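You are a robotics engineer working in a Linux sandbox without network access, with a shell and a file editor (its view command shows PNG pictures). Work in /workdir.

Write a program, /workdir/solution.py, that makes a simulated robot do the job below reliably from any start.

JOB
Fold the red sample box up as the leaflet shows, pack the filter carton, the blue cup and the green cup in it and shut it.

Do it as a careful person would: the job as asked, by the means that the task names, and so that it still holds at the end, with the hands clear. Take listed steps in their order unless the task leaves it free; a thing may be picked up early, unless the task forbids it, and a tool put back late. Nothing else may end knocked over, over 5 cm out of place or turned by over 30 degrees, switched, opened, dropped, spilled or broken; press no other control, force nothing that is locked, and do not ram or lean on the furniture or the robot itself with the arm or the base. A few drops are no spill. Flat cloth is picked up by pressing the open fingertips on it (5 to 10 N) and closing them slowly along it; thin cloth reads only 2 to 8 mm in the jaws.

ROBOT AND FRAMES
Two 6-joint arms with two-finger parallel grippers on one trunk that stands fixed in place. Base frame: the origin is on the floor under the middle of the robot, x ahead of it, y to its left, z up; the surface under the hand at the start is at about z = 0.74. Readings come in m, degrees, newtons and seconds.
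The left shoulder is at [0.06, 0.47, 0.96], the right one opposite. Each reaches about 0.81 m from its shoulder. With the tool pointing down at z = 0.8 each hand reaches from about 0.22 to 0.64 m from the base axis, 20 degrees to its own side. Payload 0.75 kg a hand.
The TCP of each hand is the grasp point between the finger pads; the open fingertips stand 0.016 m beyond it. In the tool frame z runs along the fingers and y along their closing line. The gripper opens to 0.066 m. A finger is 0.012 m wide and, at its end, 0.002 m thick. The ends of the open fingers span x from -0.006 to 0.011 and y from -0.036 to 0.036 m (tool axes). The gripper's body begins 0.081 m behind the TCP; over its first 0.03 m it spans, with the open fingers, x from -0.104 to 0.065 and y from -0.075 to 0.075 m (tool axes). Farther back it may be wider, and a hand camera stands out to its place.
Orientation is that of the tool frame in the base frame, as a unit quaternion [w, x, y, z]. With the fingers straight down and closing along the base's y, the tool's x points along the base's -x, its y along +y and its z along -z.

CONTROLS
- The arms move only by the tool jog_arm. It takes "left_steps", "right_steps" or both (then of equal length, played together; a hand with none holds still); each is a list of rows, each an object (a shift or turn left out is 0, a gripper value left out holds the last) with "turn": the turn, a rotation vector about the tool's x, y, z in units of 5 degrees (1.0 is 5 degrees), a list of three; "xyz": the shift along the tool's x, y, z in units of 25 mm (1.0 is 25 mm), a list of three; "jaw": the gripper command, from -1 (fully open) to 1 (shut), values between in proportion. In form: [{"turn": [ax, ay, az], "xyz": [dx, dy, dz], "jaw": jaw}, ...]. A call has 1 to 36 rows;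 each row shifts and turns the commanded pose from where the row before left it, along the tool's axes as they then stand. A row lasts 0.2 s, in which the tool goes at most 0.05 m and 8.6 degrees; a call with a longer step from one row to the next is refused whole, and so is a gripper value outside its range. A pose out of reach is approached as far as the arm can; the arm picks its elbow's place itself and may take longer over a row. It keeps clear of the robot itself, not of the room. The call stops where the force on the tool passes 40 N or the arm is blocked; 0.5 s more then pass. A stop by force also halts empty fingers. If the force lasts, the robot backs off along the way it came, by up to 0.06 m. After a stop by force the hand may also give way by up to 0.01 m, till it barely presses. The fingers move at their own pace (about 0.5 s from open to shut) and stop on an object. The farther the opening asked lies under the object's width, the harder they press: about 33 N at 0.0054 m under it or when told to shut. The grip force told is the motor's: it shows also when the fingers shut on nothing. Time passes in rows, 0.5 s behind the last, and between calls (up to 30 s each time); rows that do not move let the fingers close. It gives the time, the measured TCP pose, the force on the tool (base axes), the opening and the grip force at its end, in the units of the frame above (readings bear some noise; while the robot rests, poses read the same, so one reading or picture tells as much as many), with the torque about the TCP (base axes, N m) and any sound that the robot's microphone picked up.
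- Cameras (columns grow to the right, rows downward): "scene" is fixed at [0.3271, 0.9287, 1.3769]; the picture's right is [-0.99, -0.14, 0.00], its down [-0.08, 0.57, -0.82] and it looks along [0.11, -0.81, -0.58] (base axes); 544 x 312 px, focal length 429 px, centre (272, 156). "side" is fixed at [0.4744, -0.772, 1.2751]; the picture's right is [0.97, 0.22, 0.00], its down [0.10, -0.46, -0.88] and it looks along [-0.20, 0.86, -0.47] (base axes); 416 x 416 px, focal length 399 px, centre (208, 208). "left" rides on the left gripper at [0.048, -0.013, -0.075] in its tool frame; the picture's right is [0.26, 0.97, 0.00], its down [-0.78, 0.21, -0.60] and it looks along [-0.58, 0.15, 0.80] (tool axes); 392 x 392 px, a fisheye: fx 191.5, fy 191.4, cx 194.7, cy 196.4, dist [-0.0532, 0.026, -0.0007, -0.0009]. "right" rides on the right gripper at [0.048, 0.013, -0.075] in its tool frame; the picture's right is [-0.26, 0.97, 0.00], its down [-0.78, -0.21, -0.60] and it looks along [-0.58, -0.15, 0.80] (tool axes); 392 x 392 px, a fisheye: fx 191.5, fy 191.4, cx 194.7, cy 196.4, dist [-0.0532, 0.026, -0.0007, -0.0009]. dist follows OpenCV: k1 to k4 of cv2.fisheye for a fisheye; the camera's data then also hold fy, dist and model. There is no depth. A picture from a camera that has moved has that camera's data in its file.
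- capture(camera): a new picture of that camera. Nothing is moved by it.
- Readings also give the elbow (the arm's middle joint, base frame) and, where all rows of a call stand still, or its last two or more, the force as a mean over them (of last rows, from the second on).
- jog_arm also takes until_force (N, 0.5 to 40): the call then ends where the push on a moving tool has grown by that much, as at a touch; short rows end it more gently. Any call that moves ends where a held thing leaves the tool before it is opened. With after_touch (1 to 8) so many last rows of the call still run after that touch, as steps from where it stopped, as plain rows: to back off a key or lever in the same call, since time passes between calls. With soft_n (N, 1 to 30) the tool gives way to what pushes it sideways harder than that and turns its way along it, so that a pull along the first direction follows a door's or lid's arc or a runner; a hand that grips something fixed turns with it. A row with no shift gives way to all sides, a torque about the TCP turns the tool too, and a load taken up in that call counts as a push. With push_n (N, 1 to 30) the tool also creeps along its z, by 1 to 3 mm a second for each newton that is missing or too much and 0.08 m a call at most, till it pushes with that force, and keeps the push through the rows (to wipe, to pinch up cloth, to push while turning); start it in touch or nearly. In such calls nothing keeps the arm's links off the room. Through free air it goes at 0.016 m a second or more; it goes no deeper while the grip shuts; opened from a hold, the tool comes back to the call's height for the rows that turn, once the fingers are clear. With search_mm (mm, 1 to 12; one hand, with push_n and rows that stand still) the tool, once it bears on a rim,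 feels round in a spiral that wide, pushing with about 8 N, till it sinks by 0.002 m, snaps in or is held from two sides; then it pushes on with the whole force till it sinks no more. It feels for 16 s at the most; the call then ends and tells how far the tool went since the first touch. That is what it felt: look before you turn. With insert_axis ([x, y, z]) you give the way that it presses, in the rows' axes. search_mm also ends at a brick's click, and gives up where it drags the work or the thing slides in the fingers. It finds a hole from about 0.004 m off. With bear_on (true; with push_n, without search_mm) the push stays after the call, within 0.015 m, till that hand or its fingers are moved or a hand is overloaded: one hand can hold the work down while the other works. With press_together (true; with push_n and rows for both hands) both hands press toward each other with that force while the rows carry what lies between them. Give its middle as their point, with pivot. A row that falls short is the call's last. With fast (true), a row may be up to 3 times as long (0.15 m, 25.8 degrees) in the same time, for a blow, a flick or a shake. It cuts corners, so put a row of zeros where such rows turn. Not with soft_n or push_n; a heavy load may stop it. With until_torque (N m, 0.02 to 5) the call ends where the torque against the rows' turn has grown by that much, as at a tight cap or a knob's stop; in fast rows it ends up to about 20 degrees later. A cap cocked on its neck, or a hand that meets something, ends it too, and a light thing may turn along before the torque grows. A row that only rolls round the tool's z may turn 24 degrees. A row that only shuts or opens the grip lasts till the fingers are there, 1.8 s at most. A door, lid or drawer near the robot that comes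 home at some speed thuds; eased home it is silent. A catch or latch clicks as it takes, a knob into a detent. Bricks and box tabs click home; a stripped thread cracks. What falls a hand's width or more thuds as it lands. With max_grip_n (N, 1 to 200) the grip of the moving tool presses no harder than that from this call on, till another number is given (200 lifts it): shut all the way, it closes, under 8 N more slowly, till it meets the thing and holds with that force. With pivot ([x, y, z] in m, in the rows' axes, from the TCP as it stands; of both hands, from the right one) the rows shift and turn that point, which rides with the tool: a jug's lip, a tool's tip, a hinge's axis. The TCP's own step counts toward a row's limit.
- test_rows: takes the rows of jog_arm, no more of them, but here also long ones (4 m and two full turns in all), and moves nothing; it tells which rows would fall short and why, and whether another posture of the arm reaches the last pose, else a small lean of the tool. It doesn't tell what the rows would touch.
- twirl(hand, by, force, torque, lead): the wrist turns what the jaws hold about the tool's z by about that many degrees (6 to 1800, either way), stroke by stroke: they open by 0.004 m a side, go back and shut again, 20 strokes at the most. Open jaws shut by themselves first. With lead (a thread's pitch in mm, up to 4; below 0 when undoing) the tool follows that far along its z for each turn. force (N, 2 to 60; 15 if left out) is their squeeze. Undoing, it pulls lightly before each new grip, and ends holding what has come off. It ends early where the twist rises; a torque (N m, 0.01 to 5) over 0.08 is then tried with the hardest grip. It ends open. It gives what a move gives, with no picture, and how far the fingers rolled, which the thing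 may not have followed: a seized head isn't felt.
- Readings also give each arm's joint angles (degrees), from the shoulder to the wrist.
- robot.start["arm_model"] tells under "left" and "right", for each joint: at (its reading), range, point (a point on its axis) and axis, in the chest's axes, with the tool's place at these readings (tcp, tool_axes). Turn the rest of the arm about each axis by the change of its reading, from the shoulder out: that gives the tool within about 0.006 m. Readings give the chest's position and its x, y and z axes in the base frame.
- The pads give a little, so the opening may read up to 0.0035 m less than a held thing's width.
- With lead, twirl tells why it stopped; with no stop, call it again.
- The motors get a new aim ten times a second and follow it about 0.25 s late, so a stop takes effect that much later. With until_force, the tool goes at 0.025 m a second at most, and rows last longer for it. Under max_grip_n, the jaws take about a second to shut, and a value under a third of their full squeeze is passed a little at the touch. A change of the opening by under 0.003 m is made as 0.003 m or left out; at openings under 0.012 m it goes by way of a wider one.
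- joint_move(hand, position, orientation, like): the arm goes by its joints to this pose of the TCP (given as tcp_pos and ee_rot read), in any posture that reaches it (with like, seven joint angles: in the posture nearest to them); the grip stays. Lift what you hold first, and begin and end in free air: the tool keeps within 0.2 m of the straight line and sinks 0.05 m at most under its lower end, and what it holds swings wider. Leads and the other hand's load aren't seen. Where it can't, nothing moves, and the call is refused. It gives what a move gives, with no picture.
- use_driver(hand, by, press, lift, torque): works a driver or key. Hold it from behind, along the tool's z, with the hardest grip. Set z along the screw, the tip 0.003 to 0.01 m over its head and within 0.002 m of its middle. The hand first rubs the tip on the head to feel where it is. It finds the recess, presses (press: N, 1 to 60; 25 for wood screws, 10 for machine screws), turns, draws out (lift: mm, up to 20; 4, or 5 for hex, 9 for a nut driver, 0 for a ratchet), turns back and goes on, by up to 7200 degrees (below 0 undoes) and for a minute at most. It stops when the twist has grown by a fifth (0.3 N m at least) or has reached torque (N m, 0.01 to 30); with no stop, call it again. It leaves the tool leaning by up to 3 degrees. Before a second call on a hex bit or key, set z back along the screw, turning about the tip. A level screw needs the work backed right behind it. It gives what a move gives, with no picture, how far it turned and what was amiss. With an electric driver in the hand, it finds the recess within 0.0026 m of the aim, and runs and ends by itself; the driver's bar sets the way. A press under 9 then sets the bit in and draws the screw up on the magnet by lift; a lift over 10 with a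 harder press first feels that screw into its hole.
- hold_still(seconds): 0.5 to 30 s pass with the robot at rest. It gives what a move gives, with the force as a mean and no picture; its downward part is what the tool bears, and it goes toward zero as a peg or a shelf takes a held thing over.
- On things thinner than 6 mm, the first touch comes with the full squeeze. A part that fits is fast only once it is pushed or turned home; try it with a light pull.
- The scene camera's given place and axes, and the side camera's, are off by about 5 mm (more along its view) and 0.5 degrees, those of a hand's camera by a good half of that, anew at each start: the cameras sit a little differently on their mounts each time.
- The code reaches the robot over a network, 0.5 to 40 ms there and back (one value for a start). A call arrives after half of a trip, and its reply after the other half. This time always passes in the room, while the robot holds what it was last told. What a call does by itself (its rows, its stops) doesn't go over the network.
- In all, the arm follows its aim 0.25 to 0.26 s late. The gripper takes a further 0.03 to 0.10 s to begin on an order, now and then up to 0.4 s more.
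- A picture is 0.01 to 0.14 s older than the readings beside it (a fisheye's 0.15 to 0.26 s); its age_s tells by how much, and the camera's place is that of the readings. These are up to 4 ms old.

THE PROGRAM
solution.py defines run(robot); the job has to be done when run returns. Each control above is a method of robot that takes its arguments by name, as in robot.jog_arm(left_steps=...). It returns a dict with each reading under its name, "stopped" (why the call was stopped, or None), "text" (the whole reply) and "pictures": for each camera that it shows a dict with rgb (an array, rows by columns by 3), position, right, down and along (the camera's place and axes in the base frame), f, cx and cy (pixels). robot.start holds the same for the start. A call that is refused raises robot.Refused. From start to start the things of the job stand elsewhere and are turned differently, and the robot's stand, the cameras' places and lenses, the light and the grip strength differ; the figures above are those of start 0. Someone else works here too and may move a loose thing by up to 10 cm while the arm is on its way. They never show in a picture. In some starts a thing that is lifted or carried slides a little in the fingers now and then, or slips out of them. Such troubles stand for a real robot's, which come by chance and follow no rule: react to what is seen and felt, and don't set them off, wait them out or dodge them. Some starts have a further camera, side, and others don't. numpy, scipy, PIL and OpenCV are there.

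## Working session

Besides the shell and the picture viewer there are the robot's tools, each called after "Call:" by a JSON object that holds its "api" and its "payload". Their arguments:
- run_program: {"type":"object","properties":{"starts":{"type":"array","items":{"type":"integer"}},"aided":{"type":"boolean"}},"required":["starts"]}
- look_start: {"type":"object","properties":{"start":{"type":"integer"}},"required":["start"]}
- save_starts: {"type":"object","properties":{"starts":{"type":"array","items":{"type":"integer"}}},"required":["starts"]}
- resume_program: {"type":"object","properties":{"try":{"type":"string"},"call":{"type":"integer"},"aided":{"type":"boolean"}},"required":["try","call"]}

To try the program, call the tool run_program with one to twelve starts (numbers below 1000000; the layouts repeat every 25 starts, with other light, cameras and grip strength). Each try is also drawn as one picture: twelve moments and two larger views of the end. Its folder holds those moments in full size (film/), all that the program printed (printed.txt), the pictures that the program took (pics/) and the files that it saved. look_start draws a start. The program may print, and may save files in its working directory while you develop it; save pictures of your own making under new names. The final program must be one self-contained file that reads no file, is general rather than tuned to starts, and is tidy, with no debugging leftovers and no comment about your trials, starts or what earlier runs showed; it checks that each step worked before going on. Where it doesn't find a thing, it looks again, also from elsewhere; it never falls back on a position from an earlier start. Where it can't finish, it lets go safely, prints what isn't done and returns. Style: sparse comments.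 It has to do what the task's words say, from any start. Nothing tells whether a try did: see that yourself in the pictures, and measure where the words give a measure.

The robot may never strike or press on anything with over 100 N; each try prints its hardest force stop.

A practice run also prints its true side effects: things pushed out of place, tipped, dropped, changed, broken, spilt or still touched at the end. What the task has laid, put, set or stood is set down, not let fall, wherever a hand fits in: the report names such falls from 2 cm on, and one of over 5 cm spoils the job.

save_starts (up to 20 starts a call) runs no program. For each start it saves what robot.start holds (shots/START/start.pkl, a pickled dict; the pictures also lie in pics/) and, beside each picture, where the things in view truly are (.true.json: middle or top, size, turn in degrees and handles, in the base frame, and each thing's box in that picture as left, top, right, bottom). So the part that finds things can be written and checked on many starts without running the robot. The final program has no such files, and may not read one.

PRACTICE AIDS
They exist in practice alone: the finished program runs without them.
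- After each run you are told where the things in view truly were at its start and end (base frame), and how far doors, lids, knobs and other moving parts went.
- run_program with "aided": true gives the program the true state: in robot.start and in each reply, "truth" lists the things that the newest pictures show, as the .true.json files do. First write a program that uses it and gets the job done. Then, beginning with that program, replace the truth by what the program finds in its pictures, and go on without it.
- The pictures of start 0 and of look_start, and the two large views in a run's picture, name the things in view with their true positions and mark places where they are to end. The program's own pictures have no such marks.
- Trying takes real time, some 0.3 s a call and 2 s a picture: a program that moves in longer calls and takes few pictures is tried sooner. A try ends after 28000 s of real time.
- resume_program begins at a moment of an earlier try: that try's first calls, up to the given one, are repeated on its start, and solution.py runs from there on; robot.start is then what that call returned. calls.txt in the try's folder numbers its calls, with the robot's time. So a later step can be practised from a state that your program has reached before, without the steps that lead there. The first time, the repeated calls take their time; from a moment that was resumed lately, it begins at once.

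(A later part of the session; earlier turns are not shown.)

```bash
cd /workdir; ls; cat Q; cat S; ./Q 088
```

```text
L
Q
R
S
__pycache__
ed.py
final.py
go
log.txt
mk
mk.py
off.py
old
pics
runs
shots
show.py
solution.py
src
start0
t10.py
t11.py
t12.py
t13.py
t14.py
t15.py
t16.py
t17.py
t18.py
t19.py
t20.py
t21.py
t22.py
t23.py
t24.py
t25.py
t26.py
t27.py
t28.py
t29.py
t30.py
t31.py
t32.py
t33.py
t34.py
t35.py
t36.py
t37.py
t38.py
t39.py
t40.py
t41.py
t42.py
t43.py
t44.py
t45.py
t46.py
t47.py
t48.py
t49.py
t50.py
t51.py
t52.py
t53.py
t54.py
t55.py
t56.py
t7.py
t8.py
t9.py
tl.py
v
vt.py
x1.py
x10.py
x11.py
x2.py
x3.py
x4.py
x5.py
x6.py
x7.py
x8.py
x9.py
#!/bin/bash
# ./Q run# : one-line digests per start: troubles, prise attempts, top/inner history
for d in runs/$1_start*; do echo "== $(basename $d) $(grep END $d/log.txt)"
grep -E "SHORT|TROUBLE|NOT DONE|LOST|File|STEP|TIGHT" $d/log.txt | awk '/^STEP/{s=$2; next} {print "  S" s, $0}' | cut -c1-110 | head -8
awk '/^STEP [45] /{f=1; printf " |"} /^STEP 6 /{f=0} f&&/ prising /{if(match($0,/s[LR]=[0-9]+/)){v=substr($0,RSTART+3,RLENGTH-3); if(v+0>m)m=v+0}} f&&/ prised|TROUBLE stopped/{printf " %d%s", m, (/TROUBLE/?"!":""); m=0} END{printf "  "}' $d/log.txt
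awk '/^STEP 10 /{f=1} /^STEP 11 /{f=0} f&&/HEARD/{printf "CLICK "} f&&/ (roll|pinched|rock|eased|done) /{if(match($0,/front=[0-9]+/))a=substr($0,RSTART+6,RLENGTH-6); if(match($0,/top=[0-9]+/))b=substr($0,RSTART+4,RLENGTH-4); if(match($0,/inner=[0-9]+/))c=substr($0,RSTART+6,RLENGTH-6); if(b>10&&$2!="rock")printf "%s%s/%s/%s ", ($2=="roll"?"":$2":"),a,b,c} END{print ""}' $d/log.txt; done
#!/bin/bash
# ./S run_dir step [regex] : the log of one step
awk -v s=$2 '/^STEP /{f=($2==s)} f' runs/$1/log.txt | grep -v '^align' | grep -E "${3:-.}" | sed -E 's/ aim \[[^]]*\]//g; s/\.0([],])/\1/g; s/np.float64//g; s/, /,/g' | cut -c1-${W:-170}
== 088_start1 END 784 1266.0 real 760
 | 25 34 60 | 41  71/2/2 91/9/7 92/20/13 92/35/13 92/56/13 86/82/13 87/94/12 87/98/16 88/98/26 88/98/42 88/98/50 89/98/56 89/98/60 pinched:90/70/110 CLICK eased:90/89/90 done:89/89/90 
== 088_start10 END 796 1369.5 real 841
  S21 TIGHT left -13.4
  S21 NOT DONE
  S21 TIGHT left -8.5
 | 25 53 | 40  69/2/1 91/8/7 91/19/13 91/35/13 91/55/13 87/78/13 85/94/12 85/91/22 88/95/30 88/97/40 88/97/47 88/97/53 88/97/56 pinched:88/91/70 CLICK eased:90/88/91 done:89/89/90 
== 088_start33 END 839 1281.0 real 814
  S21 TIGHT right -4.0
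 | 25 49 | 41  70/2/1 91/8/6 91/18/13 91/33/13 91/53/13 85/78/13 84/93/13 84/88/28 87/92/34 88/97/41 88/97/48 88/97/53 88/97/58 pinched:89/87/76 CLICK eased:90/89/90 done:89/90/89 
== 088_start38 END 938 1582.2 real 980
  S3 TROUBLE stopped in row 3 (left hand): the force on the tool passed its limit at 40 N (the readings are fr
  S5 TROUBLE stopped in row 1 (right hand): the force on the tool passed its limit at 40 N (the readings are f
  S5 TROUBLE stopped in row 1 (right hand): the force on the tool passed its limit at 40 N (the readings are f
  S5 TROUBLE stopped in row 1 (right hand): the force on the tool passed its limit at 40 N (the readings are f
  S5 TROUBLE stopped in row 1 (right hand): the force on the tool passed its limit at 40 N (the readings are f
  S21 TIGHT right -2.7
 | 25 52 | 0! 0! 0! 12! 41  70/2/2 90/9/7 90/20/13 90/36/13 90/54/13 88/77/13 87/94/12 87/98/16 88/98/25 88/98/41 88/98/47 89/98/56 89/98/61 pinched:90/71/109 CLICK eased:90/88/92 done:90/89/90 
== 088_start43 END 745 1246.1 real 742
  S21 TIGHT right -2.7
 | 26 48 | 40  69/2/1 91/9/7 91/21/13 91/34/13 91/56/13 88/77/13 86/92/13 86/92/23 88/95/30 88/97/40 88/97/47 88/97/51 88/97/59 pinched:90/68/107 CLICK eased:90/88/91 done:89/89/90 
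== 088_start7 END 855 1293.6 real 822
  S21 TIGHT left -2.3
  S21 TIGHT right -3.4
 | 17 32 56 | 40  69/2/1 91/9/7 92/20/13 92/36/13 92/58/13 88/80/13 86/95/13 87/95/23 88/97/28 88/97/43 88/97/51 89/97/57 89/97/61 pinched:90/71/109 CLICK eased:90/88/91 done:89/89/90 
```

```bash
cd /workdir; wc -l src/*.py; cat src/g_job.py
```

```text
  178 src/a_base.py
  123 src/b_box.py
   66 src/b_items.py
  197 src/c_arm.py
   41 src/d_map.py
  179 src/d_track.py
  338 src/e_robot.py
  658 src/g_job.py
  104 src/z_dev.py
 1884 total


# ---------------------------------------------------------------- ways of touching the box

LEANS = (-50, -75, -25, -100), (15, 25, 35, 45), (0, 90, -90)


def fingers(finger, gap):
    return np.vstack([finger_points(f, gap, 2) for f in ((finger,) if finger else (1, -1))])


def resting(point, R, finger=0, gap=0.0):
    """The way in which a fingertip stands on a level face at the point."""
    way = Way(point, R, tip(finger, gap), gap=gap)
    way.tcp[2] += point[2] - (way.tcp + fingers(finger, gap) @ R.T)[:, 2].min()
    return way


class Handling(Eyes):
    def turned(self, azimuth, tilt, roll=0, side=1):
        return tool(self.box.pose[2] + azimuth * side, tilt, roll * side)

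    def against(self, name, angles, R, finger, gap, reach, slide=0.0, push=0.0):
        """The way in which a finger pushes on the outer face of a panel, or (push below 0) stays that far off it."""
        turn, shift = self.box.frames(angles)[name]
        point = self.box.point(name, reach, slide, -CARD / 2, angles)
        way = Way(point, R, tip(finger, gap), turn[:, 2] * max(push, 0), float(gap))
        flat, outline = (way.tcp + fingers(finger, way.gap) @ R.T - shift) @ turn, PANELS[name][3]
        over = ((flat[:, :2] > outline.min(0)) & (flat[:, :2] < outline.max(0))).all(1)
        way.tcp -= turn[:, 2] * (flat[over, 2].max(initial=0) + max(-push, 0))
        return way

    def pinching(self, name, angles, reach, slide, lean, flip, above=0.0):
        """The way in which the jaws straddle a panel, pointing at its crease (lean 0) or along it (90)."""
        turn, way = self.box.frames(angles)[name][0], PANELS[name][2]
        c, s = cos_sin(lean)
        y, z = turn[:, 2] * flip, -turn @ (way * c + abs(np.cross(way, Z)) * s)
        return Way(self.box.point(name, reach, slide, above, angles), np.c_[np.cross(y, z), y, z], tip(0, 0))

    def wedge(self, back, lid, reach, turn, gap):
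        """The way in which one fingertip bears on the lid while the jaws, turned off its plane, span the flap."""
        angles = {'back': back, 'lid': lid}
        outward, _, inward = self.box.frames(angles)['lid'][0].T
        c, s = cos_sin(turn)
        y = inward * c + outward * s
        z = rot(y * -15) @ (inward * s - outward * c)
        return Way(self.box.point('lid', reach, -30, -CARD / 2, angles), np.c_[np.cross(y, z), y, z],
                   vec(4.5, -gap / 2, 16.2), gap=float(gap))

    def side_grip(self):
        return self.pinching(('side', -1), {('side', -1): max(self.box.angles['side', -1], 80)}, 28, 0, 0, -1)

    def front_grip(self):
        return self.pinching('front', {'front': 90}, 15, 50, 0, 1, 2.8)

    def pressing(self, arm, spots, beside=(), moves=(np.zeros(3),), leans=LEANS):
        """The way to press on one of the spots that leaves most room, also after these changes of the box's pose."""
        def plan(spot, azimuth, tilt, roll):
            R = tool(azimuth * arm.side, tilt, roll * arm.side)
            return [resting(Box(*self.box.pose + move).world(*spot), R) for move in moves]
        return plan(*self.choose(arm, plan, spots, *leans, beside=beside, clear=True))[0]

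    def press(self, arm, way, force):
        arm.holding, self.holder = way, arm
        if way.point[2] < TABLE + 20:
            self.travel(arm, way.shifted(Z * 65))
            self.check()
        else:
            self.travel(arm, way.shifted(Z * 25))
        self.move({arm: [way.shifted(Z * 3)]}, 10)
        self.settle(arm, 1.5)
        self.move({arm: [way.shifted(0, -Z * force)]}, 3)

    def release(self, *arms, height=40):
        ways = {arm: Way(*arm.pose(arm.aim)) for arm in arms}
        self.move({arm: [way, way.shifted(height * Z)] for arm, way in ways.items()}, 8)

    def clamp(self, arm, target, *unsure, depth=40, thick=1.8, gap=30.0):
        """Takes a panel between the jaws; target gives the way for the box as last seen."""
        for _ in range(3):
            before = target()
            before.gap = gap
            self.travel(arm, before.shifted(-depth * before.R[:, 2]))
            self.check(*unsure)
            way = target()
            if np.linalg.norm(way.tcp - before.tcp) < 15:
                break
        self.move({arm: [way.shifted((8 - depth) * way.R[:, 2]), way]}, 8)
        self.settle(arm)
        self.grip(arm, 0)
        self.say('clamped', arm)
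        if abs(arm.width - thick) > 1.3:
            raise Failed('the jaws missed the card')

    def unclamp(self, arm, depth=40, lean=0):
        self.grip(arm, 24)
        p, R = arm.pose(arm.aim)
        self.move({arm: [Way(p - depth * R[:, 2], rot(self.box.R @ Y * lean) @ R)]})

    def slide(self, arm, grip, pose):
        """Slides the box to the pose by the wall in the jaws."""
        start, ways, self.holder = self.box.pose, [], arm
        for t in np.linspace(0, 1, 6)[1:]:
            self.box.pose = start + (pose - start) * t
            ways.append(grip())
        self.move({arm: ways}, 8)
        self.settle(arm)
        self.move({arm: [ways[-1].shifted(0, -5 * Z)]})
        self.look()


# ---------------------------------------------------------------- the job

# Where the box is worked on: within both arms' reach, with the lid turned away from the leaflet.
FOR_SIDES, FOR_EARS, FOR_FRONT = vec(327, -124, -3), vec(327, -106, 0), vec(376, -90, -30)
FOR_BACK, FOR_FAR_WING, FOR_FLAP = vec(335, -40, -50), vec(305, -30, -78), vec(345, -40, -38)
FOR_PACKING, FOR_LID = vec(332, -12, -17), vec(390, -50, -40)
ASIDE = {'left': ((340, 300), (310, 340), (380, 310)), 'right': ((320, -490), (410, -510), (490, -520), (310, -560))}
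UPRIGHT = 88.0  # a side that leans out lifts its ears into the way of the wall top
PLACES = {'filter carton': (12, 45), 'blue cup': (-10, -2), 'green cup': (11, -53)}
# front wall, its tool's azimuth and tilt, reach and slide on the inner wall
RAISING = ((12, -90, 50, 26, 75), (25, -80, 45, 28, 72), (40, -60, 38, 30, 66), (55, -40, 30, 33, 58),
           (70, -20, 24, 36, 50), (80, 0, 20, 37, 44), (90, 0, 20, 37, 44))
# front wall, wall top, inner wall, tool's tilt, opening, reach, push
ROLLING = ((70, 2, 2, 20, 54, 40, 2), (90, 9, 8, 20, 60, 40, 6), (90, 22, 12, 26, 60, 40, 6), (86, 42, 14, 33, 60, 39, 5),
           (84, 62, 16, 33, 60, 39, 4), (80, 80, 18, 33, 60, 39, 4), (80, 88, 20, 28, 60, 40, 4), (84, 89, 26, 19, 54, 41, 4),
           (87, 90, 32, 10, 48, 42, 4), (90, 95, 42, 0, 43, 43, 3), (90, 95, 50, 0, 38, 43, 3), (90, 95, 58, 0, 33, 43, 3),
           (90, 95, 64, 0, 28, 43, 3))


class Job(Handling):
    def lies_at(self, pose, within):
        return (abs(self.box.pose - pose) < within).all()

    def drag_blank(self):
        change = FOR_SIDES - self.box.pose
        moves = [change * share for share in ((0, 0, 0), (0, 0.5, 0.5), (0.3, 1, 1), (1, 1, 1))]
        ways = {}
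        for arm in self.arms:
            self.park(arm)
        for arm in self.arms:
            spots = [(x, y * arm.side, CARD) for x, y in ((0, 110), (45, 110), (90, 110), (-45, 110), (135, 65), (0, 50), (-100, 55))]
            spots = [spot for spot in spots if self.box.distance(self.box.world(spot)) < 1][:4]
            ways[arm] = self.pressing(arm, spots, list(ways.values()), moves)
            self.travel(arm, ways[arm].shifted(30 * Z))
        self.check()
        self.move({arm: [way.shifted(3 * Z), way.shifted(0, -9 * Z)] for arm, way in ways.items()}, 5)
        paths = {}
        for arm, way in ways.items():
            points = np.array([Box(*self.box.pose + move).world(self.box.local(way.point)) for move in moves])
            paths[arm] = [Way(b, way.R, way.at, 5 * unit(b - a) - 9 * Z) for a, b in zip(points, points[1:])]
        self.move(paths, 8)
        self.move({arm: [path[-1].shifted(path[-1].point - arm.where(path[-1].at), path[-1].push)]
                   for arm, path in paths.items()}, 4)
        self.box.pose = FOR_SIDES.copy()
        self.say('dragged', *self.arms)
        self.release(*self.arms, height=60)
        self.look()

    def hold_side(self, pose):
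        self.park(self.left)
        self.clamp(self.right, self.side_grip, ('side', -1), gap=44.0)
        self.box.angles['side', -1] = UPRIGHT
        self.slide(self.right, self.side_grip, pose)

    def fetch(self, pose, within):
        if not self.lies_at(pose, within):
            self.hold_side(pose)
            self.unclamp(self.right)

    def sweeping(self, arm, start):
        name, R = ('side', arm.side), self.turned(-90, 20, -90, arm.side)
        return [self.against(name, {name: a}, R, arm.side, 40, np.interp(a, (20, 60), (44, 40)), push=5)
                for a in (*np.linspace(start, 129, 8), 132, 135, 138, 141)]

    def prising(self, name, slide, flip):
        """Ways in which one fingertip stands just inside a crease, and the jaws span the flat panel and turn it up."""
        _, at, way, _ = PANELS[name]
        outward = self.box.R @ way
        level = np.c_[np.cross(outward * flip, -Z), outward * flip, -Z]
        foot = self.box.world(at + abs(np.cross(way, Z)) * slide - 4 * way + Z * CARD / 2)
        return [Way(foot, rot(np.cross(outward, Z) * turn) @ level, vec(5, -flip * 29, 16.2), gap=56.0)
                for turn in (-2.8, -2, -1, 1, 4, 8, 13, 22, 37)]

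    def prise(self, name):
        """Lifts a side off the table by the friction of a finger on its cut edge."""
        arm = self.right
        option = self.choose(arm, lambda *o: self.prising(name, *o), (0, -25, 25), (1, -1))
        self.park(self.left)
        self.travel(arm, self.prising(name, *option)[0].shifted(25 * Z))
        self.check()
        ways = self.prising(name, *option)
        self.move({arm: [ways[0].shifted(4 * Z)]}, 6)
        self.settle(arm)
        self.move({arm: [ways[0].shifted(0, -19 * Z)]}, 3)
        self.say('pressed', arm)
        self.grip(arm, 0, 17)
        self.say('spanned', arm)
        for way, force in zip(ways[1:], (19, 19, 19, 19, 19, 18, 16, 16)):
            way.gap = None
            self.move({arm: [way.shifted(0, -force * Z)]})
            self.say('prising', arm)
            if arm.width < 40:
                break
        else:
            self.wait(6)
        self.move({arm: [way.shifted(0, -8 * Z)]})
        self.grip(arm, 62)
        self.move({arm: [way, way.shifted(-55 * way.R[:, 2])]})
        self.box.angles[name] = 20.0
        self.look(name)
        self.say('prised')

    def fold_side(self, arm):
        name, other = ('side', arm.side), self.other(arm)
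        for least in (16, 9, 9):
            if not self.lies_at(FOR_SIDES, (25, 35, 12)):
                self.drag_blank()
            if self.box.angles[name] < least:
                self.prise(name)
        if self.box.angles[name] < 9:
            raise Failed('the side slipped off the fingertip')
        self.park(arm)
        spots, leans = [(0, y * other.side, CARD) for y in (24, 36, 48)], ((-80, -100, -55), (28, 35, 20), (-170, 45, -45, -90))
        self.press(other, self.pressing(other, spots, self.sweeping(arm, 20)[1::2], leans=leans), 15)
        self.travel(arm, self.sweeping(arm, max(self.box.angles[name], 19))[0].shifted(self.box.R @ Y * 18 * arm.side))
        self.check(name)
        if self.box.angles[name] < 11:
            raise Failed('the side is too low for a finger')
        ways = self.sweeping(arm, max(self.box.angles[name] - 3, 14))
        self.move({arm: ways[:-4]}, 5)
        for way in ways[-4:]:
            if np.linalg.norm(arm.force) < 28:
                self.move({arm: [way]}, 5)
        self.say('over', arm)
        self.wait(10)
        self.move({arm: [self.against(name, {name: a}, ways[0].R, arm.side, ways[0].gap, reach, push=push)
                         for a, reach, push in ((120, 40, 0), (100, 40, 0), (80, 40, -8), (80, 80, -10))]}, 8)
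        self.release(other, height=60)
        self.box.angles[name] = 79.0
        self.look(name)

    def ear_twisting(self, name, lean, flip):
        side = 'side', name[1]
        return [self.pinching(name, {name: a, side: UPRIGHT} if i else {}, 38, 3 * name[1], lean * name[1], flip)
                for i, a in enumerate(np.linspace(self.box.angles[name], 146, 9))]

    def fold_ear(self, name):
        arm, other = self.arms[::name[1]]
        roomy = self.room_distance(Box(*FOR_EARS).world(RIM)).min() > 15
        self.fetch(FOR_EARS if roomy else FOR_SIDES, (10, 12, 5) if roomy else (6, 6, 3))
        option = self.choose(arm, lambda *o: self.ear_twisting(name, *o)[::2], (105, 90, 75, 118), (1, -1))
        spots = [(x, y * other.side, CARD) for x, y in ((150, 75), (130, 75), (170, 60), (110, 40))]
        hold = self.pressing(other, spots, self.ear_twisting(name, *option)[::2])
        self.park(arm)
        self.press(other, hold, 15)
        self.clamp(arm, lambda: self.ear_twisting(name, *option)[0], ('side', name[1]), name)
        ways = self.ear_twisting(name, *option)
        self.move({arm: ways[1:]})
        self.say('over', arm, other)
        self.wait(10)
        self.move({arm: ways[-2:-5:-1]})
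        self.unclamp(arm)
        self.release(other, height=60)
        self.box.angles.update({name: 85.0, ('side', name[1]): 85.0})
        self.look(name, ('side', name[1]))

    def raising(self):
        return [self.against('inner', {'front': front, 'top': 3, 'inner': 3}, self.turned(azimuth, tilt, -90), 1, OPEN,
                             reach, slide, 3) for front, azimuth, tilt, reach, slide in RAISING]

    def rolling(self, stops=ROLLING):
        return [self.against('inner', {'front': front, 'top': top, 'inner': inner}, self.turned(0, tilt, -90), -1, gap,
                             reach, 44, push) for front, top, inner, tilt, gap, reach, push in stops]

    def hold_base(self):
        """The right hand holds the base down, clear of the left hand and of the inner wall's swing."""
        self.press(self.right, resting(self.box.world(13, -42, CARD), self.turned(129, 21, -55)), 17)

    def under_front(self):
        return resting(self.box.world(-145, 74, 3), self.turned(-90, 50, -90), 1, OPEN)

    def raise_front(self):
        """The right hand tips the box, so that a left finger gets under the front wall and can push it up."""
        left, right, box = self.left, self.right, self.box
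        self.hold_side(FOR_FRONT)
        outside = box.R @ Y * 30 + 3 * Z
        self.travel(left, self.under_front().shifted(outside + 20 * Z))
        self.look()
        level = Way(*right.pose(right.aim))
        self.move({left: [self.under_front().shifted(outside)], right: [level.swung(box.world(272, 0, 0), box.R @ Y * 4.5)]}, 5)
        self.settle(left, 1.5)
        self.move({left: [self.under_front()]}, 5)
        self.move({right: [level]}, 5)
        self.unclamp(right)
        self.say('under', left)
        self.hold_base()
        self.look()
< truncated lines 309-365 >
...unds = ''
        self.roll_in()
        self.rock()
        self.release(right, height=70)
        self.press_in()
        self.unclamp(left, 60)
        box.angles.update({'front': 90, 'top': 88, 'inner': 91, ('side', 1): 89, ('side', -1): 89,
                           ('front ear', 1): 90, ('front ear', -1): 90})
        self.park(right)
        self.look('front')
        if 'click' not in self.sounds:
            raise Failed('the tabs did not click')

    def hold_front(self, pose):
        if self.left.width > 12:
            self.clamp(self.left, self.front_grip, depth=55, thick=8.3)
        self.slide(self.left, self.front_grip, pose)

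    def back_raising(self, lean, flip):
        ways = [self.pinching('flap', {'back': back}, 24, -45, lean, flip) for back in (0, 10, 20, 30, 45, 60, 75, 90)]
        return self.pitched(ways)

    def pitched(self, ways):
        hinge = self.box.world(-65.5, 0, 0)
        return [way.swung(hinge, self.box.R @ Y * -pitch) for way, pitch in zip(ways, (16, 12, 6, 0, 0, 0, 0, 0))]

    def raise_back(self):
        """The left hand tips the box, so that the right can take the flap and swing the back wall up by it."""
        left, right = self.left, self.right
        self.hold_front(FOR_BACK)
        option = self.choose(right, self.back_raising, (-30, -45, -15), (1, -1), beside=[self.front_grip()])
        start = self.back_raising(*option)[0]
        start.gap = 56.0
        self.travel(right, start.shifted(-40 * start.R[:, 2]))
        self.look('back')
        ways, holds = self.back_raising(*option), self.pitched([Way(*left.pose(left.aim))] * 8)
        self.move({left: holds[:1]})
        self.move({right: ways[:1]}, 8)
        self.grip(right, 0)
        self.say('clamped', right)
        self.move({left: holds[1:], right: ways[1:]}, 10)
        self.say('up', right)
        self.wait(8)
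        self.move({right: ways[-2:-4:-1]})
        self.unclamp(right)
        self.box.angles['back'] = 40.0
        self.look('back')

    def wing_twisting(self, side, lean, flip, back):
        name, start = ('wing', side), self.box.angles['back']
        return [self.pinching(name, {name: a, 'back': start + (back - start) * min(a / 80, 1)}, 36, 30, lean, flip)
                for a in np.linspace(self.box.angles[name], 145, 9)]

    def fold_wing(self, side):
        name, right = ('wing', side), self.right
        self.park(right)
        self.hold_front(FOR_BACK if side < 0 else FOR_FAR_WING)
        option = self.choose(right, lambda *o: self.wing_twisting(side, *o), (60, 70), (1, -1), (55, 70, 88),
                             beside=[self.front_grip()])
        self.clamp(right, lambda: self.wing_twisting(side, *option)[0], 'back', name, gap=54.0)
        ways = self.wing_twisting(side, *option)
        self.move({right: ways[1:]})
        self.say('over', right)
        self.wait(12)
        self.move({right: ways[-2:-5:-1]})
        self.unclamp(right)
        self.box.angles[name] = 85.0
        self.look('back', name)

    def flap_twisting(self, lean, flip):
        back, lid, flap = (self.box.angles[name] for name in ('back', 'lid', 'flap'))
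        return [self.pinching('flap', {'back': back + (30 - back) * t, 'lid': lid, 'flap': flap + (118 - flap) * t},
                              24, -30, lean, flip) for t in np.linspace(0, 1, 7)]

    def fold_flap(self):
        right = self.right
        self.park(right)
        self.hold_front(FOR_FLAP)
        option = self.choose(right, self.flap_twisting, (-30, -45, -15), (1, -1), beside=[self.front_grip()])
        self.clamp(right, lambda: self.flap_twisting(*option)[0], 'back', 'flap', gap=54.0)
        ways = self.flap_twisting(*option)
        self.move({right: ways[1:]})
        self.say('over', right)
        self.wait(8)
        self.move({right: ways[-2:-4:-1]})
        self.unclamp(right)
        self.box.angles['flap'] = 65.0
        self.look('back', 'flap')

    def wedging(self):
        back, lid = self.box.angles['back'], self.box.angles['lid']
        start = self.wedge(back, lid, 100, 0, OPEN)
        off = start.R[:, 1] * -8
        return [start.shifted(off - 45 * start.R[:, 2]), start.shifted(off), start,
                self.wedge(max(back, 60), max(lid, 4), 102, 22, OPEN), self.wedge(78, max(lid, 7), 105, 44, 60)]

    def lid_pressing(self, lid, push, azimuth, tilt, roll, slide):
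        return self.against('lid', {'back': 90, 'lid': lid}, self.turned(azimuth, tilt, roll), 0, 0, 80, slide, push)

    def carry_lid(self):
        """The right hand squeezes flap and lid to a wedge and carries it over, till the flap is behind the front wall."""
        left, right, box = self.left, self.right, self.box
        self.park(right)
        self.hold_front(FOR_LID)
        self.travel(right, self.wedging()[0])
        self.check('back', 'flap')
        self.move({right: self.wedging()[1:]}, 6)
        lid = max(box.angles['lid'], 7)
        self.move({right: [self.wedge(78, lid, *stop) for stop in
                           ((105, 44, 44), (102, 38, 39), (99, 31, 34), (96, 24, 28), (93, 18, 22))]}, 1.5, 2)
        self.say('wedged', right)
        self.move({right: [self.wedge(88, max(lid, 16), 93, 18, 22)]}, 6)
        self.unclamp(left, 50, -14)
        box.angles.update(back=88, lid=max(lid, 16), flap=130)
        self.park(left)
        self.say('alone', right)
        self.move({right: [self.wedge(90, lid, 93, 18, 22) for lid in (30, 45, 60, 76)]}, 6)
        self.settle(right)
        self.say('down', right)
        box.angles.update(back=90, lid=76)

    def shut(self):
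        """The left hand takes the lid over from the right and presses it home till its crease has settled."""
        left, right, box = self.left, self.right, self.box
        wedge, self.items = [], {}
        if box.angles['back'] + box.angles['lid'] < 160:
            self.carry_lid()
            wedge = [Way(*right.pose(right.aim), gap=28.0)]
            wedge.append(wedge[0].shifted(-45 * wedge[0].R[:, 2]))
        option = self.choose(left, lambda *o: [self.lid_pressing(a, 0, *o) for a in (72, 90)],
                             (-70, -90, -110), (40, 30), (0, 90, -90), (50, 62), beside=wedge)
        self.travel(left, self.lid_pressing(box.angles['lid'], -30, *option))
        self.check('lid')
        self.move({left: [self.lid_pressing(box.angles['lid'], push, *option) for push in (0, 3)]}, 5)
        if wedge:
            self.grip(right, 28)
            self.move({right: wedge[1:]}, 5)
        self.say('let go', left)
        self.move({left: [self.lid_pressing(a, 2, *option) for a in (86, 91)]}, 3)
        self.settle(left)
        box.angles.update(lid=90, flap=90)
        self.park(right)
        self.wait(12)
        self.say('home', left)
        self.release(left)
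        self.park(left)
        self.look('back', 'lid')

    def arm_for(self, name):
        return self.right if self.items[name].round else self.left

    def carrying(self, name, spot, heading, turn, tilt, lean):
        """The ways over an item, round it, and with it set down on the spot."""
        arm, item = self.arm_for(name), self.items[name]
        facing = np.degrees(np.arctan2(*(item.pose[:2] - shoulder(arm.side)[:2])[::-1]))
        azimuth = turn + (facing if item.round else item.pose[2] + 180 * round((facing - item.pose[2]) / 180))
        up, R, width = 7 if item.round else 12 + abs(lean) / 4, rot(X * lean) @ tool(0, tilt), item.size[1]
        start = Way(item.place + Z * up, rz(azimuth) @ R, tip(0, 0), gap=min(width + 22, OPEN))
        end = Way(spot + Z * (up + 1), rz(heading) @ R, tip(0, 0), gap=width + (4 if item.round else 8 + abs(lean) / 3))
        return [start.shifted(-55 * start.R[:, 2]), start, end]

    def pick_up(self, name, spot, headings):
        """Grips an item in a way in which it can be set down on the spot, the tool facing one of the headings."""
        arm, item = self.arm_for(name), self.items[name]
        plan = functools.partial(self.carrying, name, spot)
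        turns, leans = ((0, 30, -30, 60, -60, 90, -90), (0,)) if item.round else ((0, 180), (0, 12, -12, 22, -22))
        for _ in range(4):
            self.in_hand = name
            option = self.choose(arm, plan, headings, turns, (0, 15, -15, 30, -30, 42), leans, enough=15)
            self.in_hand = None
            before = plan(*option)[0]
            self.travel(arm, before)
            self.look()
            above, start, end = plan(*option)
            if np.linalg.norm(above.tcp - before.tcp) < 12 and np.linalg.norm(rotvec(above.R @ before.R.T)) < 12:
                break
        if item.error > 4:
            item.pose = None
            raise Failed(f'the {name} is not under the hand')
        self.move({arm: [above.shifted(10 * start.R[:, 2]), start]}, 8)
        self.settle(arm)
        self.grip(arm, 0, 10)
        self.say('got', arm)
        if not -14 < arm.width - item.size[1] < 3 + abs(option[-1]) / 3:
            raise Failed(f'the jaws missed the {name}')
        arm.carrying, self.in_hand, start.gap = True, name, None
        return start, end

    def carry(self, name, start, end):
        """Carries the item in the jaws low over the table, till it hangs over the end."""
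        arm, item = self.arm_for(name), self.items[name]
        path = np.linspace(start.point, end.point, 30)
        lift = LIFT if all(o.distance(path).min() > 55 for o in self.items.values() if o is not item) else 42
        self.move({arm: [start.shifted(lift * Z), end.shifted(lift * Z), end.shifted(LIFT * Z)]}, 14)
        self.settle(arm)
        item.pose = np.r_[end.point[:2], item.pose[2] + rotvec(end.R @ start.R.T)[2]]

    def set_down(self, name, end, opening):
        arm, item = self.arm_for(name), self.items[name]
        self.move({arm: [end]}, 6, 1)
        self.say('down', arm)
        arm.carrying, self.in_hand, item.pose = False, None, None
        self.grip(arm, opening)
        self.move({arm: [end.shifted(-65 * end.R[:, 2])]})
        self.grip(arm, OPEN)
        self.look()

    def is_aside(self, name):
        item = self.items[name]
        if item.pose is None:
            return False
        x, y, _ = item.pose
        return y < max(-495, min(-450, -450 - (x - 400))) if item.round else y > 260 and x < 410

    def put_aside(self, name):
        arm, others = self.arm_for(name), [self.box] + [item for n, item in self.items.items() if n != name]
        spots = sorted(ASIDE[arm.name], key=lambda spot: -min(50, *(o.distance(vec(*spot, TABLE)) for o in others)))
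        start, end = self.pick_up(name, vec(*spots[0], TABLE), np.array([0, -40, 40, -80, 80]) * arm.side)
        opening, end.gap = end.gap, None
        self.carry(name, start, end)
        self.set_down(name, end, opening)

    def is_packed(self, name):
        item = self.items[name]
        return item.pose is not None and (abs(self.box.local(item.place)[:2]) < (45, 70)).all()

    def pack(self, name):
        arm, item, box = self.arm_for(name), self.items[name], self.box
        if self.left.width < 12 or not self.lies_at(FOR_PACKING, (25, 30, 15)):
            self.hold_front(FOR_PACKING)
            self.unclamp(self.left, 55)
        self.park(self.other(arm))
        self.look()
        (x, y), pose = PLACES[name], box.pose.copy()
        start, end = self.pick_up(name, box.world(x, y, CARD), pose[2] + (vec(90, -90) if item.round else vec(0, 180)))
        opening, end.gap = end.gap, None
        beside = end.shifted(box.world(10, 165 * arm.side, 0) - Box(*pose).world(x, y, CARD))
        self.carry(name, start, beside)
        self.look()
        if not self.lies_at(pose, (14, 14, 7)):
            raise Failed('the box has moved')
        # The item may sit off the middle of the jaws.
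        turn = 0 if item.round else (box.pose[2] - item.pose[2] + 90) % 180 - 90
        end = beside.swung(item.place, Z * turn).shifted(box.world(x, y, CARD) - item.place)
        log('in hand', item.place - beside.point, turn, item.error)
        self.move({arm: [beside.shifted(65 * Z), end.shifted(62 * Z), end.shifted(38 * Z)]}, 14)
        self.settle(arm)
        self.set_down(name, end, opening)

    def steps(self):
        """What is to be done, how to do it, how to tell that it is done, and the creases that it may change."""
        def beyond(name, angle):
            return lambda: self.box.angles[name] > angle
        call, hinges = functools.partial, ('back', 'lid', 'flap')
        for name in sorted(SIZES, key=lambda n: self.items[n].pose[1]):
            yield f'move the {name} aside', call(self.put_aside, name), call(self.is_aside, name), ()
        yield 'bring the blank within reach', self.drag_blank, call(self.lies_at, FOR_SIDES, (10, 14, 5)), ()
        for arm in self.arms:
            side = 'side', arm.side
            yield f'fold the {arm.name} side', call(self.fold_side, arm), beyond(side, 70), (side,)
        for ear in (('back ear', 1), ('front ear', 1), ('back ear', -1), ('front ear', -1)):
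            yield f'fold the {ear[0]}s', call(self.fold_ear, ear), beyond(ear, 72), (ear, ('side', ear[1]))
        yield 'lock the front wall', self.fold_front, beyond('front', 80), ('front', 'top', 'inner')
        yield 'raise the back wall', self.raise_back, beyond('back', 28), hinges
        for wing in (('wing', -1), ('wing', 1)):
            yield 'fold the wings', call(self.fold_wing, wing[1]), beyond(wing, 74), ('back', wing)
        yield 'fold the flap', self.fold_flap, beyond('flap', 50), hinges
        for name in [*SIZES] * 2:
            yield f'pack the {name}', call(self.pack, name), call(self.is_packed, name), ()
        yield 'shut the lid', self.shut, lambda: self.box.angles['back'] + self.box.angles['lid'] > 174, hinges

    def ensure(self, step, done, creases):
        """Does a step unless it is done; after trouble lets go, looks anew and tries again."""
        reason = 'the step does not hold'
        for attempt in range(ATTEMPTS + 1):
            try:
                if attempt:
                    self.let_go()
                    self.inspect(creases)
                if not done() and attempt < ATTEMPTS:
                    step()
                if done():
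                    return
                log('NOT DONE')
            except (Failed, self.robot.Refused) as trouble:
                reason = trouble
                log('TROUBLE', trouble)
        raise Failed(reason)


def run(robot):
    job, undone = Job(robot), ['find the blank and the things', 'fold, pack and shut the box']
    try:
        job.survey()
        steps = list(job.steps())
        while steps:
            undone = [step[0] for step in steps]
            job.ensure(*steps.pop(0)[1:])
    except (Failed, robot.Refused) as trouble:
        with contextlib.suppress(Failed, robot.Refused):
            job.let_go()
        print(f'Gave up ({trouble}). Not done:', '; '.join(dict.fromkeys(undone)))
    else:
        print('The box is folded, packed and shut.')
```

```bash
cd /workdir; sed -n 305,368p src/g_job.py; W=230 ./S 088_start38 3 | head -40; echo ----; W=230 ./S 088_start38 5 | head -70
```

```text
        self.look('front')

    def roll_in(self):
        """Rolls the inner wall over and pinches it to the front wall."""
        left, right, box = self.left, self.right, self.box
        front, top, inner = (box.angles[name] for name in ('front', 'top', 'inner'))
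        stops = [(front, top, inner, 8, 50, 42, -7)]
        if top + inner > 25:
            # With the inner wall bent already, the other finger has to set the front wall upright.
            stops = [(front, top, inner, 30, 62, 42, -7), (max(front, 68), top, inner, 30, 58, 40, 2), (84, top, inner, 30, 56, 40, 2)]
        ways = self.rolling(stops + [stop for stop in ROLLING if stop[1] + stop[2] > top + inner or top + inner < 25])
        self.travel(left, ways[0].shifted(25 * Z))
        for way in ways:
            hold = 8 + 1.5 * np.linalg.norm(way.push)
            self.move({left: [way], right: [right.holding.shifted(0, -hold * Z - 0.7 * way.push * (1, 1, 0))]}, 4)
            self.say('roll', left, right)
        self.grip(left, 0)
        self.say('pinched', left, right)

    def rock(self):
        """Shears the pinched walls against each other, which drives the tabs down."""
        for tilt in (7, -2, 7, -2):
            way = Way(self.box.world(-65.6, 44, 9), self.turned(0, tilt, -90), tip(1, self.left.width), gap=0)
            self.move({self.left: [way]}, rest=2)
            self.say('rock', *self.arms)

    def press_in(self):
        """Presses on the wall top, the fingertips' broad side across it, while the pinch is eased and rocked."""
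        left, right, box = self.left, self.right, self.box
        box.angles.update(front=90, top=70, inner=110)
        spots, across = [(-59.5, y, 54) for y in (-60, -70, -50)], ((-90 - box.pose[2],), (20, 14, 26), (90, -90))
        self.press(right, self.pressing(right, spots, [Way(*left.pose(left.aim), gap=14.0)], leans=across), 22)
        for _ in range(4):
            self.say('pressed', left, right)
            self.grip(left, 14)
            self.say('eased', left, right)
            if 'click' in self.sounds:
                self.wait(8)
                break
            self.grip(left, 0)
            self.rock()
        self.release(right)

    def fold_front(self):
        left, right, box = self.left, self.right, self.box
        if box.angles['front'] < 43:
            self.raise_front()
        else:
            self.fetch(FOR_FRONT, (8, 15, 8))
            self.hold_base()
        self.sounds = ''
        self.roll_in()
        self.rock()
        self.release(right, height=70)
        self.press_in()
        self.unclamp(left, 60)
        box.angles.update({'front': 90, 'top': 88, 'inner': 91, ('side', 1): 89, ('side', -1): 89,
                           ('front ear', 1): 90, ('front ear', -1): 90})
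        self.park(right)
        self.look('front')
        if 'click' not in self.sounds:
            raise Failed('the tabs did not click')

    def hold_front(self, pose):
STEP 3 bring the blank within reach
choice left [(0,110,3.0),-75,15,-90] 27
choice right [(90,-110,3.0),-100,15,0] 25
[173] look drag_blank d=1 err [-0.4,-0.2,0]
STOP stopped in row 3 (left hand): the force on the tool passed its limit at 40 N (the readings are from after the stop); the commanded pose is now the mea
TROUBLE stopped in row 3 (left hand): the force on the tool passed its limit at 40 N (the readings are from after the stop); the commanded pose is now the measured one
[181] backed r err [4.6,3.5,3.5] F [-1,-1,-8] w 24.1  box [3,-7,-1]
[185] parked r err [1.9,1.8,4.3] F [5,4,1] w 65.8  box [3,-6,-1]
[188] backed l err [1.1,1.5,5.1] F [7,-9,-7] w 24.1  box [1,2,-1]
[194] parked l err [-1.5,1.2,2.3] F [-6,3,-0] w 65.9  box [1,2,-1]
[195] look inspect d=3 err [0.6,-0.5,0.6]
[219] look inspect d=0 err [0.2,-0.4,0.7]
choice left [(0,110,3.0),-75,15,0] 27.6
choice right [(90,-110,3.0),-100,15,0] 25
[231] look drag_blank d=0 err [-0.2,-0.3,0.7]
[239] dragged l err [-7.4,-6.6,2.1] F [-7,1,16] w 0.0 r err [3.5,-4.4,1.1] F [-11,-5,14] w 0.0 
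[242] look drag_blank d=3 err [-1.2,-0.6,0.6]
[242] done 
MARK 4 161
----
STEP 5 fold the right side
choice right [0,-1] 29
[372] look prise d=0 err [-0.6,-0.2,0.4] feL=0(-6) beL=0(-6)
[377] pressed r err [0.4,-1.1,1.2] F [-2,-2,30] w 55.9 
STOP stopped in row 1 (right hand): the force on the tool passed its limit at 40 N (the readings are from after the stop); the commanded pose is now the me
TROUBLE stopped in row 1 (right hand): the force on the tool passed its limit at 40 N (the readings are from after the stop); the commanded pose is now the measured one
[381] backed l err [1.2,-0.5,7.6] F [2,-2,-6] w 66.0 
[383] parked l err [0.4,0.6,3.3] F [-0,-0,-0] w 66.0 
[386] backed r err [4.1,0.4,5.8] F [-1,-1,-9] w 64.4 
[391] parked r err [0.5,-2,3.9] F [-2,-2,2] w 64.4 
[392] look inspect d=1 err [-0.1,-0.2,0.3] feL=0(-6) beL=0(-6) sR=1(0)
[421] look inspect d=0 err [-0.1,-0.4,0.2] feL=0(-6) beL=0(-6) sR=1(0)
choice right [0,-1] 29
[443] look prise d=0 err [0.1,-0.4,0.2] feL=0(-6) beL=0(-6)
[451] pressed r err [-0.2,-0.7,1.1] F [-4,-3,31] w 56.2 
STOP stopped in row 1 (right hand): the force on the tool passed its limit at 40 N (the readings are from after the stop); the commanded pose is now the me
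TROUBLE stopped in row 1 (right hand): the force on the tool passed its limit at 40 N (the readings are from after the stop); the commanded pose is now the measured one
[455] backed l err [0.2,0.2,8.3] F [3,-1,-6] w 66.0 
[457] parked l err [-0.6,0.7,3] F [-3,0,-2] w 66.0 
[460] backed r err [3.3,1.5,6.5] F [-0,1,-8] w 66.0 
[464] parked r err [-0.4,-0.9,4.3] F [-3,-1,1] w 66.0 
[465] look inspect d=2 err [-0.4,0.2,0.2] feL=0(-6) beL=0(-6) sR=1(0)
[496] look inspect d=1 err [-0.7,-0.2,0.1] feL=0(-6) beL=0(-6) sR=1(0)
choice right [0,-1] 29
[518] look prise d=0 err [-0.3,-0.1,0.1] feL=0(-6) beL=0(-6)
[523] pressed r err [-1.2,-1.9,1.1] F [-2,-3,37] w 55.6 
STOP stopped in row 1 (right hand): the force on the tool passed its limit at 40 N (the readings are from after the stop); the commanded pose is now the me
TROUBLE stopped in row 1 (right hand): the force on the tool passed its limit at 40 N (the readings are from after the stop); the commanded pose is now the measured one
[527] backed l err [-0.1,1.6,9.1] F [3,-2,-6] w 66.0 
[529] parked l err [-0.1,1,6.1] F [-1,2,1] w 66.0 
[532] backed r err [4.2,0.6,6.3] F [1,1,-9] w 66.0 
[536] parked r err [0.6,-0.7,4.7] F [-1,-1,3] w 66.0 
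[537] look inspect d=2 err [-0.8,0.3,-0] feL=0(-6) beL=0(-6) sR=1(0)
[568] look inspect d=0 err [-0.9,0.1,-0.1] feL=0(-6) beL=0(-6) sR=1(0)
choice right [0,-1] 29
[590] look prise d=0 err [-0.8,-0,-0.1] feL=0(-6) beL=0(-6)
[595] pressed r err [-1,-0.1,1.2] F [1,-1,34] w 56.0 
[600] spanned r err [-0.7,0.1,1.1] F [-6,-5,32] w 50.4 
[601] prising r err [-0.7,0.3,1.1] F [-11,-9,28] w 50.4 sR=1
[602] prising r err [-0.6,0.3,1.1] F [-10,-8,29] w 50.4 sR=2
[603] prising r err [-0.9,-0,0.9] F [-8,-7,25] w 50.4 sR=4
[603] prising r err [-0.8,0.2,1] F [-8,-8,28] w 50.3 sR=8
[604] prising r err [-0.7,0.1,0.7] F [-7,-8,23] w 50.1 sR=12
STOP stopped in row 1 (right hand): the force on the tool passed its limit at 40 N (the readings are from after the stop); the commanded pose is now the me
TROUBLE stopped in row 1 (right hand): the force on the tool passed its limit at 40 N (the readings are from after the stop); the commanded pose is now the measured one
[609] backed l err [-0.3,0.2,9.8] F [2,-1,-7] w 66.0 sR=1 box [2,1,0]
[610] parked l err [1.9,-0.6,6.5] F [4,-1,2] w 66.0  box [2,1,0]
[614] backed r err [0.5,3.3,5.3] F [2,2,-6] w 59.5  box [4,5,-1]
[619] parked r err [-1.7,-1.3,1.4] F [-8,-4,-3] w 65.5  box [4,5,-1]
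[620] look inspect d=6 err [-1.2,-0.2,0.7] feL=0(-6) beL=0(-6) sR=2(1)
[650] look inspect d=0 err [-1,-0.3,0.7] feL=0(-6) beL=0(-6) sR=2(1)
choice right [0,-1] 29
[672] look prise d=0 err [-0.8,-0.1,0.7] feL=0(-6) beL=0(-6)
[680] pressed r err [-1.3,-1.6,1.1] F [-6,-5,27] w 55.5 
[686] spanned r err [-1.1,-0.5,1.1] F [-5,-5,29] w 50.2  box [1,-2,-1]
[686] prising r err [-1,-0.4,1.1] F [-10,-8,28] w 50.2 sR=2 box [1,-2,-1]
[687] prising r err [-0.9,-0.5,1.1] F [-9,-8,26] w 50.1 sR=3 box [1,-2,-1]
[688] prising r err [-0.9,-0.6,1.1] F [-8,-7,25] w 50.1 sR=5 box [1,-2,-1]
[688] prising r err [-1.1,-0.5,0.7] F [-9,-7,26] w 49.9 sR=8 box [1,-2,-1]
[689] prising r err [-0.9,-0.6,0.5] F [-8,-7,25] w 49.8 sR=12 box [1,-2,-1]
[690] prising r err [-1,-0.7,0.4] F [-7,-6,23] w 49.7 sR=18 box [1,-2,-1]
[691] prising r err [-0.8,-2.5,-0.3] F [-7,-6,21] w 45.2 sR=26
[692] prising r err [-0.6,-2.8,-1.2] F [-5,-6,20] w 45.1 sR=41
[704] look prise d=5 err [-0.8,-0.5,0.4] feL=0(-6) beL=0(-6) sR=19(20)
[704] prised sR=20
choice left [(0,24,3.0),-80,28,-170] 16.3
[718] look press d=1 err [-0.2,0.2,0.2] feL=0(-6) beL=0(-6)
[730] look fold_side d=2 err [-0.7,0.3,0.3] feL=0(-6) beL=0(-6) sR=19(20)
[740] over r err [0.7,-1.8,-0.1] F [-7,-10,12] w 40.2 beR=-13 sR=142 feR=-13
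[758] look fold_side d=1 err [-0.1,-0.4,0.3] feL=0(-6) beL=0(-6) sR=84(85) feR=0(-8) beR=0(-8)
```

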